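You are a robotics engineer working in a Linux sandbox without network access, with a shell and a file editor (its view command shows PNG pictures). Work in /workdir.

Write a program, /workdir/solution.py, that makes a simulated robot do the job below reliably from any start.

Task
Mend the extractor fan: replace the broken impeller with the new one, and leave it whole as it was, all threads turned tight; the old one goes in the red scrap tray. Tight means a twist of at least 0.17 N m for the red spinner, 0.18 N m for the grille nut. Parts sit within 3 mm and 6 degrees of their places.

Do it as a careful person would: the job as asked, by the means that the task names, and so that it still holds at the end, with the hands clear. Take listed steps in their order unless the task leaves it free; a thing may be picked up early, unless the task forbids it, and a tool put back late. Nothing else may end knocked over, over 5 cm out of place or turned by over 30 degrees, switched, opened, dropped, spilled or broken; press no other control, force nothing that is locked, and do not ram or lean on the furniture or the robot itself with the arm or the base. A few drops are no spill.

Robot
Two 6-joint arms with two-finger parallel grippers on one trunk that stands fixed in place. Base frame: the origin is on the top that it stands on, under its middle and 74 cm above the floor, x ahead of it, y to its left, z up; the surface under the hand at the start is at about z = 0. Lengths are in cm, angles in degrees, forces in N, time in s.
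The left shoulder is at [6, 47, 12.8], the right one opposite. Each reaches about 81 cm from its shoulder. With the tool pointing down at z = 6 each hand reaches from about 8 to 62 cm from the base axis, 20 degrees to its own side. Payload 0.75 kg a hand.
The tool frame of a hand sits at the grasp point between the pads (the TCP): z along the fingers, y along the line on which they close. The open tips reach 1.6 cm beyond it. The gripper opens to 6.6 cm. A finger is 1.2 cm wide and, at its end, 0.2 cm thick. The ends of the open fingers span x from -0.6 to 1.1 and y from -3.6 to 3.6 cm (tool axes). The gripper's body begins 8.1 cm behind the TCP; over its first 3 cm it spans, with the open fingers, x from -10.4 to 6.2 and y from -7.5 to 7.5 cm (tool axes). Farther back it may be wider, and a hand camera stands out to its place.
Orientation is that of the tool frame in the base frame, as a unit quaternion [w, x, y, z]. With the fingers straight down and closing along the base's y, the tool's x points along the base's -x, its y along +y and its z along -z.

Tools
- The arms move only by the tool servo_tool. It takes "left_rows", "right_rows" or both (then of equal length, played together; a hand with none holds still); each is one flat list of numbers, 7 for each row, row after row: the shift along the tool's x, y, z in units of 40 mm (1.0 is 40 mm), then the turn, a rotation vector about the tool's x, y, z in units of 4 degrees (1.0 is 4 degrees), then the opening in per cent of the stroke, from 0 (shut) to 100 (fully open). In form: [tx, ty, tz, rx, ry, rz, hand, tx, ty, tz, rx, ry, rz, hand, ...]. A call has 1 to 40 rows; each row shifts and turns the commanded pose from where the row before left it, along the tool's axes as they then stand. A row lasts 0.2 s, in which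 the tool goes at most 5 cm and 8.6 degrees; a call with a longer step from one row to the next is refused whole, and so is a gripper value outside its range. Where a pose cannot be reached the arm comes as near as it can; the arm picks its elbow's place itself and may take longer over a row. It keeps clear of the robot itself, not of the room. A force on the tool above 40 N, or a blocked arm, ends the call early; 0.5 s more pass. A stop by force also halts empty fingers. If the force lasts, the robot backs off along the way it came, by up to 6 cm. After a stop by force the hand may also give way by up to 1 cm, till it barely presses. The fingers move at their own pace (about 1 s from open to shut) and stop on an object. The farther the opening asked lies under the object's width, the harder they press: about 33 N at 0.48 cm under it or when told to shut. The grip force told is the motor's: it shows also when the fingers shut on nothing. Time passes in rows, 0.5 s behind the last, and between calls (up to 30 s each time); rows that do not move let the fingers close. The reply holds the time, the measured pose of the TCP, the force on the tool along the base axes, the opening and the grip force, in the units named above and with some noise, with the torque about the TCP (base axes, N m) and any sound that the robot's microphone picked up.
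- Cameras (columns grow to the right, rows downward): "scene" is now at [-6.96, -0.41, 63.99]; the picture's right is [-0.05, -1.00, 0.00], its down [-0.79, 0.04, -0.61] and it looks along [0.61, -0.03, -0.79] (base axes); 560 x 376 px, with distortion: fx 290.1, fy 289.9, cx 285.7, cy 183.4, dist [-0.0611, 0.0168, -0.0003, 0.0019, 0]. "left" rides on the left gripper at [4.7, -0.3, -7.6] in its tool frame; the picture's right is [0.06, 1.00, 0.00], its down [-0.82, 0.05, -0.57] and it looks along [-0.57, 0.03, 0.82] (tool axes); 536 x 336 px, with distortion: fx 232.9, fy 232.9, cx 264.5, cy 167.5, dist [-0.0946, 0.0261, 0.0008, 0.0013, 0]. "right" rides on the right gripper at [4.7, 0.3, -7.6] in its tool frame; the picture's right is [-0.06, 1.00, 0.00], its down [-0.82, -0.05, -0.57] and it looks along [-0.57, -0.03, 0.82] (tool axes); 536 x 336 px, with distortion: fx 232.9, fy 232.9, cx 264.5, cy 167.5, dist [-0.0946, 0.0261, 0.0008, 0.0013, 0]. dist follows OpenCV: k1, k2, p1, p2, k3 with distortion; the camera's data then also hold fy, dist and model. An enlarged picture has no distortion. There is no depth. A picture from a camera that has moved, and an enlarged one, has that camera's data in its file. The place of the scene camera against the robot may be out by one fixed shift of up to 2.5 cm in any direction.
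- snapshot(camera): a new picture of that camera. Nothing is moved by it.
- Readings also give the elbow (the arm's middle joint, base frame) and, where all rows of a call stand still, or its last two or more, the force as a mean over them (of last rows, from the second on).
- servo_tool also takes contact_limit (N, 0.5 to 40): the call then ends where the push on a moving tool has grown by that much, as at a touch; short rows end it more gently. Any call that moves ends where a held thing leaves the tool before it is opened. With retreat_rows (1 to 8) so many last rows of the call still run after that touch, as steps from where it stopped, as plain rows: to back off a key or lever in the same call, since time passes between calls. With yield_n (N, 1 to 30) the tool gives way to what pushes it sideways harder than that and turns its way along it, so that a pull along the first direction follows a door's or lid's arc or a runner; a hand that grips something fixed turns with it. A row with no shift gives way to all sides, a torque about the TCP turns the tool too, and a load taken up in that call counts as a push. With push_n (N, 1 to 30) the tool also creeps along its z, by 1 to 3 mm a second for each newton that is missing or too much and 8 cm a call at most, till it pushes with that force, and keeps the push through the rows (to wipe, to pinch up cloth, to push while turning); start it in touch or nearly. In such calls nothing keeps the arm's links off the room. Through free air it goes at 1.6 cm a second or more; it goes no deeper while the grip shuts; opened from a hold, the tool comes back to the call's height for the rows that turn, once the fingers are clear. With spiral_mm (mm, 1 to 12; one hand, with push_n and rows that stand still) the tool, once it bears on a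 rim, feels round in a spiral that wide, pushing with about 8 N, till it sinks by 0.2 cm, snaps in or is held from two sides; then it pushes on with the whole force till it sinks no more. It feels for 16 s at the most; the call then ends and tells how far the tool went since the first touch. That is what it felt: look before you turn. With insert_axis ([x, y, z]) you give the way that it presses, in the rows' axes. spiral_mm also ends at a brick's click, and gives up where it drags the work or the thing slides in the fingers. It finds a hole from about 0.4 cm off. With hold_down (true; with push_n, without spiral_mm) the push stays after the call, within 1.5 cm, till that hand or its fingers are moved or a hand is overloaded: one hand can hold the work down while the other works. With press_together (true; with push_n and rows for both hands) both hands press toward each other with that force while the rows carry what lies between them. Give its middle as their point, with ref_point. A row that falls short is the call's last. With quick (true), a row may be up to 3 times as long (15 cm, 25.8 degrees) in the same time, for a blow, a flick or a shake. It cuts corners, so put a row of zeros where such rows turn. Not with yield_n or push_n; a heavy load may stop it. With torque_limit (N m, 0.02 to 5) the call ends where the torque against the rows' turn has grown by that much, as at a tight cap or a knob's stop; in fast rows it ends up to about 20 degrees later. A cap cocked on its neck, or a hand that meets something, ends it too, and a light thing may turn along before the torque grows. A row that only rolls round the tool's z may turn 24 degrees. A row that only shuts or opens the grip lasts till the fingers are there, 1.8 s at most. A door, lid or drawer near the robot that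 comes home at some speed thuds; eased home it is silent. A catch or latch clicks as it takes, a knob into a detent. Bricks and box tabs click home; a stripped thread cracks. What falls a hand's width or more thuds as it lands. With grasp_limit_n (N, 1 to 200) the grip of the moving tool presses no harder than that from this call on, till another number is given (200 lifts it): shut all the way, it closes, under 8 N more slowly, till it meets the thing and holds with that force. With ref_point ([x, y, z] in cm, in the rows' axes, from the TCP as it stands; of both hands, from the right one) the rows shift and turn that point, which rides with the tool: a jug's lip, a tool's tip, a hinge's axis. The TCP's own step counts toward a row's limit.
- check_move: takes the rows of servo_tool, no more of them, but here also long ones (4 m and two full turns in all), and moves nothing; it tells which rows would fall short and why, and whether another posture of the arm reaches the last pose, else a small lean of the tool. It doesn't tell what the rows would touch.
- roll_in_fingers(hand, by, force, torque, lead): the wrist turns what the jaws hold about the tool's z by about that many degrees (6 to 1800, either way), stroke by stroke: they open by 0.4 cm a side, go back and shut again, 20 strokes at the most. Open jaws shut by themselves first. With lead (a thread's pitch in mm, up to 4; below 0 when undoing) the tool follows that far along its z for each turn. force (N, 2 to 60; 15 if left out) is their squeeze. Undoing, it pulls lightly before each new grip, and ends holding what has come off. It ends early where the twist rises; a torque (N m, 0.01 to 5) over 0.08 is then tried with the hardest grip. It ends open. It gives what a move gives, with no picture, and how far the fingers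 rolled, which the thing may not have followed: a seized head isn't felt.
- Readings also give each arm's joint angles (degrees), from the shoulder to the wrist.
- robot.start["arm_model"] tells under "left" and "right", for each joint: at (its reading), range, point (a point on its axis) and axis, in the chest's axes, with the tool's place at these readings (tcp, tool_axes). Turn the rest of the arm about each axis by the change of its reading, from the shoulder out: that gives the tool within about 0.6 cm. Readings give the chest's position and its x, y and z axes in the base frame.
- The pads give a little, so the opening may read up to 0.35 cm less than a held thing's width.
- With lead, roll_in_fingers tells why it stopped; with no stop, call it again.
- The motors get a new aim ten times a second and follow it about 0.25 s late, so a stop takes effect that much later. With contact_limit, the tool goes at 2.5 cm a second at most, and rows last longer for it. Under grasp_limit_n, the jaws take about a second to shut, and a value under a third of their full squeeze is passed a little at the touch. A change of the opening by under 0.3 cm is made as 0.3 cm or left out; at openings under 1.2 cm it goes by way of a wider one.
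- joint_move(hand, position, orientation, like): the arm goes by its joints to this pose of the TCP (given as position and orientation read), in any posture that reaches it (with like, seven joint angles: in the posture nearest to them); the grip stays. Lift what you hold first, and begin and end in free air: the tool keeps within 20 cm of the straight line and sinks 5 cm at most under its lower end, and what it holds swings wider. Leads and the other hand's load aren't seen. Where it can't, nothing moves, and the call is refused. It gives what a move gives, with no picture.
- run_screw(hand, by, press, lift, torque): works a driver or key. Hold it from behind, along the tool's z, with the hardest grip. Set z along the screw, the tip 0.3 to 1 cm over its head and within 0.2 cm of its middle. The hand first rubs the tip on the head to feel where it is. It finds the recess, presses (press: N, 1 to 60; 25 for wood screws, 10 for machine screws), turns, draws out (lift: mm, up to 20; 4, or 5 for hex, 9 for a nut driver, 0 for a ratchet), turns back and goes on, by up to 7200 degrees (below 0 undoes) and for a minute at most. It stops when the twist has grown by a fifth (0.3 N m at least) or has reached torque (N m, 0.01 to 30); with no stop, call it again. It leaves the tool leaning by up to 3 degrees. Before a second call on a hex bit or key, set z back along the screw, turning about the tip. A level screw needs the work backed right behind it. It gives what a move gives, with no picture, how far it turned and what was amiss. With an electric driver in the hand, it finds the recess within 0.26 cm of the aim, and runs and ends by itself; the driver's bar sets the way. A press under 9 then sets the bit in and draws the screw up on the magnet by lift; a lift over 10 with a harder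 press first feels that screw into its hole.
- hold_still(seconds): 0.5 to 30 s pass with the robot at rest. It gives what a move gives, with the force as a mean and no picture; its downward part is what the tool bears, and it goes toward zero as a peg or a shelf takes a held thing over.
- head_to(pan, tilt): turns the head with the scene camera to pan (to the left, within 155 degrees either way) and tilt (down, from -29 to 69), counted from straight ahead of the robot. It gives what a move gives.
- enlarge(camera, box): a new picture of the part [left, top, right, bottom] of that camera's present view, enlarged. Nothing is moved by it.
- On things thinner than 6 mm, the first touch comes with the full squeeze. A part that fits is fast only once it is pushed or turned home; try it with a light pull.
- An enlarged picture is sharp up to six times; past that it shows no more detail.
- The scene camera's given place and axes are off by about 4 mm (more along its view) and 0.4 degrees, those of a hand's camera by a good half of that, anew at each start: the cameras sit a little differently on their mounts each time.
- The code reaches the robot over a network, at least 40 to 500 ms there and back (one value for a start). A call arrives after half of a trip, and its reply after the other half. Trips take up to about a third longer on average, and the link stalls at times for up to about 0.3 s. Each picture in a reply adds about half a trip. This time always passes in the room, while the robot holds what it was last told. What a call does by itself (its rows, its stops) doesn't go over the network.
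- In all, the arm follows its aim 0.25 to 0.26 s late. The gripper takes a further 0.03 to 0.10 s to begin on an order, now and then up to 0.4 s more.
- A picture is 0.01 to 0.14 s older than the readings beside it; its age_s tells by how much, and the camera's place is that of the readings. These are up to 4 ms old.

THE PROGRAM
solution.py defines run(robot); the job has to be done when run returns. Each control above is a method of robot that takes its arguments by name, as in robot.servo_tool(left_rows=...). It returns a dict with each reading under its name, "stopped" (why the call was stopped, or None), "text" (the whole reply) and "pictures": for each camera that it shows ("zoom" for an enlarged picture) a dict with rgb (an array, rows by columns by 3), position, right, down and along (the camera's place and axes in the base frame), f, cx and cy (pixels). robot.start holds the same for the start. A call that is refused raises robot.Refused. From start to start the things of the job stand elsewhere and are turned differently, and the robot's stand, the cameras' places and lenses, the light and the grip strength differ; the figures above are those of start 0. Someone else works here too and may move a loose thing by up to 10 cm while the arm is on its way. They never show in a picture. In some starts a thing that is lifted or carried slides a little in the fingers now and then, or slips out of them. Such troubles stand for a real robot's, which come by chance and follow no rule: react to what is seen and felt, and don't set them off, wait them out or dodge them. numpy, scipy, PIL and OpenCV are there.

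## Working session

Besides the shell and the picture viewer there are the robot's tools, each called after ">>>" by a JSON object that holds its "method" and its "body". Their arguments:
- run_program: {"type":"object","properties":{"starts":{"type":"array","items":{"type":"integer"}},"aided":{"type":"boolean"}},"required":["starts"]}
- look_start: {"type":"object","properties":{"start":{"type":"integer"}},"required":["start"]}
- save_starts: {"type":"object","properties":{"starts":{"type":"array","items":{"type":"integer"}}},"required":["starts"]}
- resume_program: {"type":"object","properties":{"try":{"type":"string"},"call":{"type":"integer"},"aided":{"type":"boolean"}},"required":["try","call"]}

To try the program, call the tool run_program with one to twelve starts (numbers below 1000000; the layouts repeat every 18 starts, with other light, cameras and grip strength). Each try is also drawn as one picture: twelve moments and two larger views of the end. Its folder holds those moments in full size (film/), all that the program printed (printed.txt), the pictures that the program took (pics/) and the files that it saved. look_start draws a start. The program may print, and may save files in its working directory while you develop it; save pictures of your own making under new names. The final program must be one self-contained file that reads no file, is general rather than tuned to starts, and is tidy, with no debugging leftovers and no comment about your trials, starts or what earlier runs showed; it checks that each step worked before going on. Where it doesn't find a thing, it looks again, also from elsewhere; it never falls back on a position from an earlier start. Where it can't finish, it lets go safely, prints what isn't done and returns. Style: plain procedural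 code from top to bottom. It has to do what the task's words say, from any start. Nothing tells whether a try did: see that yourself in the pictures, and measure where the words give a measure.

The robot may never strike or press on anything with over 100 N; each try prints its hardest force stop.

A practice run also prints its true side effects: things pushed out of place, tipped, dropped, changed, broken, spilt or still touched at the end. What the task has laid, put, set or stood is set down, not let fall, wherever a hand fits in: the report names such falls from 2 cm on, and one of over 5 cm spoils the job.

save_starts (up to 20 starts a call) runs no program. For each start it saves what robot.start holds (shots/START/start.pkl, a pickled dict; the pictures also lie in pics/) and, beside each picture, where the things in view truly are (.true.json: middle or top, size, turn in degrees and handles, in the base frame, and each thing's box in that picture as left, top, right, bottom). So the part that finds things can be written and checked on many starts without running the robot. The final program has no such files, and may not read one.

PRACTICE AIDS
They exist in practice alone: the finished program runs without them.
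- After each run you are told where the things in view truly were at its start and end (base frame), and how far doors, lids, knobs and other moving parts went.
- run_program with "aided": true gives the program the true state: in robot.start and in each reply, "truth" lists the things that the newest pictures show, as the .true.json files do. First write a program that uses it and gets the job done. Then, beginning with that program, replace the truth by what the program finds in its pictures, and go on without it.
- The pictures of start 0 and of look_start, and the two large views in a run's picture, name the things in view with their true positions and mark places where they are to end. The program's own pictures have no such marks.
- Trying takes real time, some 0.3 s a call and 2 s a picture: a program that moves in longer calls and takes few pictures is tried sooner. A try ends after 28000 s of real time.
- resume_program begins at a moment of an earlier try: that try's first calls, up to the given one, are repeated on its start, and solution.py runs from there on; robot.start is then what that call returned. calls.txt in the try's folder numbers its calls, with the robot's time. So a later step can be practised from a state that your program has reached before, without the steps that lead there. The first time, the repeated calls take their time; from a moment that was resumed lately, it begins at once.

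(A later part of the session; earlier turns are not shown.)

View /workdir/tmp/a.png

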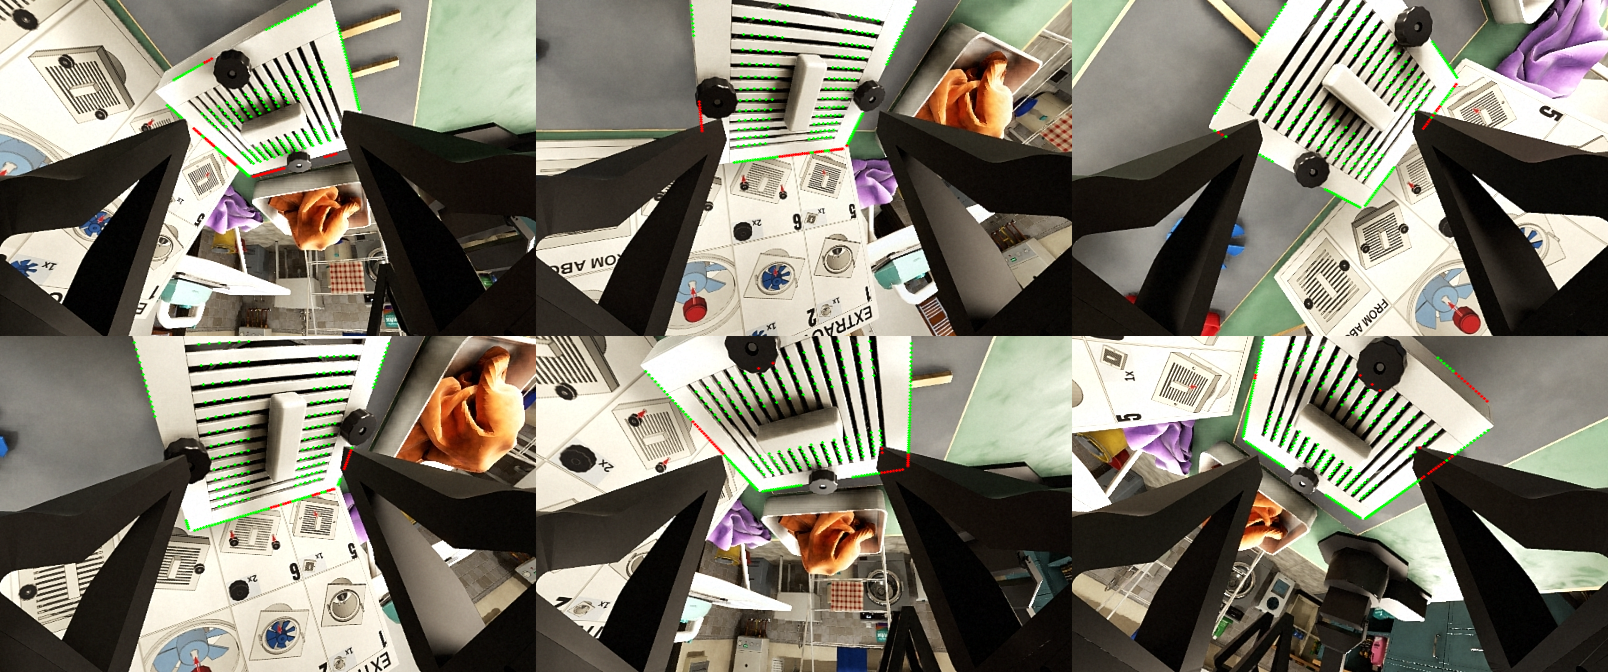

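```bash
cd /workdir; wc -l parts/*.py
```

```text
  121 parts/a_head.py
  253 parts/b_arm.py
  272 parts/c_vision.py
  142 parts/d_models.py
  139 parts/e_calib.py
  141 parts/f_map.py
  341 parts/g_handle.py
  210 parts/h_threads.py
   77 parts/i_run.py
   47 parts/z_main.py
 1743 total
```

```bash
cd /workdir; cat parts/a_head.py parts/b_arm.py
```

```text
"""Replaces the extractor fan's impeller.  Lengths are in cm, angles in degrees."""
from types import SimpleNamespace

import cv2
import numpy as np
from scipy.spatial.transform import Rotation

HANDS = ('left', 'right')
SIDE = {'left': 1, 'right': -1}
OTHER = {'left': 'right', 'right': 'left'}
JOINTS = [0, 1, 3, 4, 5, 6]           # the entries of a joint list that are real joints
STROKE = 6.6                          # full opening of a gripper
TIP = 1.5                             # the finger tips beyond the TCP
WRIST = 20.0                          # the wrist's middle behind the TCP
REACH = 59.3                          # shoulder to wrist, short of a stretched arm
STICTION = np.array([0.32, 0.5, 0.45, 0.15, 0.15, 0.3])     # how far a joint rests behind its command
STIFFNESS = np.array([1.5, 3.9, 3.0, 1.5, 1.5, 0.3])        # N m per degree
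SLOT = {'left': slice(0, 12), 'right': slice(12, 24), 'scene': slice(24, 30), 'fan': slice(30, 33)}
UP = np.array([0.0, 0.0, 1.0])

S = SimpleNamespace()                 # all that is known about the robot and the work


class Trouble(Exception):
    """A step could not be done."""


class Dropped(Trouble):
    """A thing has slipped out of the fingers."""


# ---------------------------------------------------------------- poses

def rot(vector):
    return cv2.Rodrigues(np.radians(np.asarray(vector, float)))[0]


def rotvec(R):
    return np.degrees(Rotation.from_matrix(R).as_rotvec())


def frame(p=(0, 0, 0), R=None):
    T = np.eye(4)
    T[:3, 3] = p
    if R is not None:
        T[:3, :3] = R
    return T


def level(x, y, z, yaw):
    return frame((x, y, z), rot([0, 0, yaw]))


def twist(v):
    return frame(v[:3], rot(v[3:]))


def untwist(T):
    return np.r_[T[:3, 3], rotvec(T[:3, :3])]


def inv(T):
    return frame(-T[:3, :3].T @ T[:3, 3], T[:3, :3].T)


def apply(T, points):
    return np.asarray(points, float) @ T[:3, :3].T + T[:3, 3]


def miss(goal, T):
    """Shift and turn from T to goal, in the base axes."""
    return np.r_[goal[:3, 3] - T[:3, 3], rotvec(goal[:3, :3] @ T[:3, :3].T)]


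def yaw_of(T):
    """Heading of a level thing, or of a hand that points down."""
    return np.degrees(np.arctan2(-T[0, 1], T[1, 1]))


def heading(v):
    return np.degrees(np.arctan2(v[1], v[0]))


def tilt_of(T):
    return np.degrees(np.arccos(min(1.0, abs(T[2, 2]))))


def wrap(angle, period=360.0):
    return (angle + period / 2) % period - period / 2


def down(p, yaw):
    """The tool at p with the fingers straight down."""
    return frame(p, rot([0, 0, yaw]) @ np.diag([-1.0, 1.0, -1.0]))


def raised(T, dz):
    return frame((0, 0, dz)) @ T


def backed(T, distance):
    return T @ frame((0, 0, -distance))


def unturned(T):
    """T without its whole quarter turns."""
    return T @ level(0, 0, 0, wrap(yaw_of(T), 90) - yaw_of(T))


def altered(record, **changes):
    return SimpleNamespace(**{**vars(record), **changes})


def unit(v):
    return np.asarray(v, float) / np.linalg.norm(v)


def jacobian(function, size, step=0.01):
    base = function(np.zeros(size))
    return np.stack([(function(e * step) - base) / step for e in np.eye(size)], -1)


# ---------------------------------------------------------------- the arms

def forward(hand, q):
    """Tool pose and Jacobian at these joint angles."""
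    arm = S.arm[hand]
    T, axes, points = np.eye(4), [], []
    for axis, point, angle in zip(arm.axes, arm.points, q - arm.zero):
        axes.append(T[:3, :3] @ axis)
        points.append(apply(T, point))
        R = rot(axis * angle)
        T = T @ frame(point - R @ point, R)
    T = T @ arm.tool
    return T, np.vstack([np.radians(np.cross(axes, T[:3, 3] - points)).T, np.transpose(axes)])


def inverse(hand, goal, q):
    """Joint angles near q that put the tool at goal, or None."""
    for _ in range(40):
        T, J = forward(hand, q)
        error = miss(goal, T)
        if np.abs(error).max() < 1e-3:
            return q
        step = np.linalg.solve(J.T @ J + 1e-6 * np.eye(6), J.T @ error)
        q = q + step / max(1.0, np.abs(step).max() / 15)
    return None


def stretch(hand, T):
    return np.linalg.norm(T[:3, 3] - WRIST * T[:3, 2] - S.arm[hand].points[1])


def posture(hand, goal):
    """True joint angles for a true tool pose, or None if the arm can't take it."""
    arm = S.arm[hand]
    if stretch(hand, goal) > REACH:
        return None
    towards = goal[:3, 3] - WRIST * goal[:3, 2] - arm.points[1]
    q = np.array([-SIDE[hand] * np.degrees(np.arctan2(towards[1], towards[0])), 10, 90, 0, 80, 0.0])
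    T = forward(hand, q)[0]
    q[5] = np.sign(forward(hand, q)[1][3:, 5] @ T[:3, 2]) * rotvec(T[:3, :3].T @ goal[:3, :3])[2]
    q = inverse(hand, goal, q)
    if q is None:
        return None
    q[5] = wrap(q[5] - offsets(hand)[5]) + offsets(hand)[5]
    read = q - offsets(hand)
    return q if np.all(read > arm.limits[:, 0] + 3) and np.all(read < arm.limits[:, 1] - 3) else None


def offsets(hand):
    """True minus read joint angles, as calibrated."""
    return S.x[SLOT[hand]][:6]


def tool(hand):
    """Where the tool truly is."""
    return forward(hand, S.arm[hand].q + offsets(hand))[0]


def gap(hand):
    return S.now[hand + '_finger_gap']


def note(reply):
    """Takes in a reply's readings; the pose refines the coarsely rounded joint angles."""
    S.now = reply
    for hand in HANDS:
        w, x, y, z = reply[hand + '_orientation']
        read = frame(reply[hand + '_position'], Rotation.from_quat([x, y, z, w]).as_matrix())
        q = np.array(reply[hand + '_joint angles'])[JOINTS]
        T, J = forward(hand, q)
        weight = 1 / np.array([0.012] * 3 + [0.06] * 3)
        A = np.vstack([J * weight[:, None], np.eye(6) / 0.035])
        S.arm[hand].q = q + np.linalg.lstsq(A, np.r_[miss(read, T) * weight, np.zeros(6)], rcond=None)[0]
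    return reply


def anchor(hand):
    """After a stop the command lies where the arm is."""
    arm = S.arm[hand]
    arm.command, arm.aim = arm.q.copy(), arm.q.copy()
    arm.ahead, arm.behind = STICTION.copy(), -STICTION


def setup_arms(start):
    S.arm = {}
    chest = np.array(start['chest position'])
    for hand in HANDS:
        model = start['arm_model'][hand]
        T = frame(model['tcp'] + chest, Rotation.from_matrix(np.transpose(model['tool_axes'])).as_matrix())
        axes, points = [unit(model['axis'][j]) for j in JOINTS], np.array(model['point'])[JOINTS] + chest
        axes[5], points[5] = T[:3, 2] * np.sign(axes[5] @ T[:3, 2]), T[:3, 3]      # the last joint rolls the tool
        S.arm[hand] = SimpleNamespace(axes=axes, points=points, zero=np.array(model['at'])[JOINTS], tool=T,
                                      limits=np.array(model['range'])[JOINTS], opening=STROKE, held=None)
    note(start)
    for hand in HANDS:
        anchor(hand)
        S.arm[hand].mount = inv(forward(hand, S.arm[hand].q)[0]) @ read_pose(start['pictures'][hand])


def play(hand, commands, opening=None, **options):
    """Sends joint commands as rows.  False if the call was cut short."""
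    arm = S.arm[hand]
    if opening is not None:
        arm.opening = float(np.clip(opening, 0, STROKE))
    steps, q = [], arm.command
    for goal in commands:
        step = untwist(inv(forward(hand, q)[0]) @ forward(hand, goal)[0])
        rolling = np.abs((goal - q)[:5]).max() < 1e-9
        parts = int(max(np.linalg.norm(step[:3]) / 4.5, np.linalg.norm(step[3:]) / (23 if rolling else 8))) + 1
        steps += [q + (goal - q) * (k + 1) / parts for k in range(parts)]
        q = goal
    for first in range(0, len(steps), 40):
        rows, T = [], forward(hand, arm.command)[0]
        for q in steps[first:first + 40]:
            following = forward(hand, q)[0]
            rows += [round(float(v), 6) for v in untwist(inv(T) @ following) / 4] + [100 * arm.opening / STROKE]
            T = following
        reply = note(S.robot.servo_tool(**{hand + '_rows': rows}, **options))
        arm.command = q.copy()
        cut_short = reply['stopped'] or 'out of reach' in reply['text']
        if cut_short:
            anchor(hand)
        if arm.held and gap(hand) < arm.held.kind.width - 0.6:
            lose(hand)
        if cut_short:
            return False
    return True


def follow(hand, path, opening=None, free=True, **options):
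    """Runs through read joint angles, leading each joint by the lag that its friction causes.
    In free air that lag is learnt."""
    arm = S.arm[hand]
    before, last, way, commands = arm.q, arm.q, np.zeros(6), []
    for q in path:
        moving = np.abs(q - last) > 0.03
        way, last = np.where(moving, np.sign(q - last), way), np.where(moving, q, last)
        commands.append(q + np.where(way > 0, arm.ahead, np.where(way < 0, arm.behind, (arm.ahead + arm.behind) / 2)))
    if not play(hand, commands + commands[-1:], opening, **options):
        return False
    arm.aim = path[-1]
    if not free:
        return True
    lag = arm.command - arm.q
    wanted = np.where(way > 0, arm.ahead, arm.behind)
    change = np.clip(lag - wanted, -0.4, 0.4) * np.abs(way)
    far = np.abs(path[-1] - before) > 3
    arm.ahead = arm.ahead + change * np.where(way > 0, 0.85, 0.5 * far)
    arm.behind = arm.behind + change * np.where(way < 0, 0.85, 0.5 * far)
    middle = (arm.ahead + arm.behind) / 2
    half = np.clip((arm.ahead - arm.behind) / 2, 0.4 * STICTION, 2.0 * STICTION)
    arm.ahead, arm.behind = middle + half, middle - half
    return True


def line(hand, goal, start=None, step=2.5):
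    """Read joint angles along a straight line to a true pose."""
    first = S.arm[hand].q + offsets(hand) if start is None else start + offsets(hand)
    last = posture(hand, goal)
    if last is None:
        raise Trouble('the %s hand cannot reach %s' % (hand, np.round(goal[:3, 3])))
    p = forward(hand, first)[0][:3, 3]
    count = int(max(np.linalg.norm(goal[:3, 3] - p) / step, np.abs(last - first).max() / 7)) + 1
    path = []
    for share in (np.arange(count) + 1) / count:
        q = first + (last - first) * share
        on_line = inverse(hand, frame(p + (goal[:3, 3] - p) * share, forward(hand, q)[0][:3, :3]), q)
        path.append((q if on_line is None else on_line) - offsets(hand))
    return path


def move(hand, *goals, opening=None, step=2.5):
    path = []
    for goal in goals:
        path += line(hand, goal, path[-1] if path else None, step)
    if not follow(hand, path, opening):
        raise Trouble('the %s arm was stopped: %s' % (hand, S.now['stopped'] or 'out of reach'))


def settle(hand, goal, within=0.05, height=0.12, tries=8):
    """Trims the pose in free air; the smallest errors are left to the wrist, which sticks least."""
    arm = S.arm[hand]
    weight = 1 / np.array([within, within, height, 0.5, 0.5, 0.35])
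    for _ in range(tries):
        T, J = forward(hand, arm.q + offsets(hand))
        error = miss(goal, T)
        if np.abs(error * weight).max() < 1 and np.linalg.norm(error[:2]) < within:
            return True
        used = (np.abs(np.linalg.solve(J, error)) > [0.09, 0.12, 0.15, 0, 0, 0.1])
        step = np.zeros(6)
        step[used] = np.linalg.lstsq(J[:, used] * weight[:, None], error * weight, rcond=None)[0]
        follow(hand, [arm.q + step])
    return False


def dip(hand, goal, drop, **options):
    """One step down, over goal.  The wrist alone mends place and heading, so that no stiffer joint turns back."""
    arm = S.arm[hand]
    T, J = forward(hand, arm.q + offsets(hand))
    step = np.linalg.solve(J, [0, 0, -drop, 0, 0, 0])
    error = miss(goal, T)
    step[3:5] += np.linalg.solve(J[:2, 3:5], np.clip(error[:2], -0.2, 0.2))
    if abs(error[5] - J[5] @ step) > 0.5:
        step[5] += np.clip((error[5] - J[5] @ step) * J[5, 5], -2, 2)
    count = int(drop / 0.15) + 1
    return follow(hand, [arm.q + step * (k + 1) / count for k in range(count)], **options)


def hover(hand, goal):
    """Comes down to just over goal, and as exactly as the arm can."""
    settle(hand, raised(goal, 1.0), 0.1, 0.25, 4)
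    for _ in range(9):
        error = miss(goal, tool(hand))
        if error[2] > -0.1 and np.linalg.norm(error[:2]) < 0.035:
            return
        dip(hand, goal, 0 if error[2] > -0.1 else min(0.3, -error[2]))


def sink(hand, goal):
    """Lowers the tool gently to goal, or till it meets something.  Gives the way that was left."""
    left, first = -miss(goal, tool(hand))[2], True
    while left > 0.2:
        dip(hand, goal, min(0.6, left), free=False, contact_limit=10)
        before, left = left, -miss(goal, tool(hand))[2]
        if before - left < 0.15 and not first:              # the joints' friction alone may end the first step
            break
        first = False
    S.arm[hand].aim = S.arm[hand].q.copy()
    return left


def stay(hand, opening=None, rows=2, **options):
    """Stands at the last aim, with the command in the middle of the friction band; sets the opening."""
    arm = S.arm[hand]
    play(hand, [arm.aim + (arm.ahead + arm.behind) / 2] * rows, opening, **options)


def roll(hand, by, opening=None, rate=22.0, pause=0, **options):
    """Turns the wrist alone, clockwise as seen from above, and pauses for so many rows."""
    arm = S.arm[hand]
    turn = np.r_[np.zeros(5), -SIDE[hand] * by]
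    count = int(abs(by) / rate) + 1
    arm.aim = arm.aim + turn
    return play(hand, [arm.command + turn * min(1, (k + 1) / count) for k in range(count + pause)], opening, **options)


def press(hand, force, rows=4):
    """Leans straight down on what the tool touches, by commanding the joints beyond it."""
    arm = S.arm[hand]
    torque = -force * forward(hand, arm.q + offsets(hand))[1][2] * 0.01 / np.radians(1)
    first, last = arm.command, arm.aim + (arm.ahead + arm.behind) / 2 + torque / STIFFNESS
    return play(hand, [first + (last - first) * (k + 1) / rows for k in range(rows)])
```

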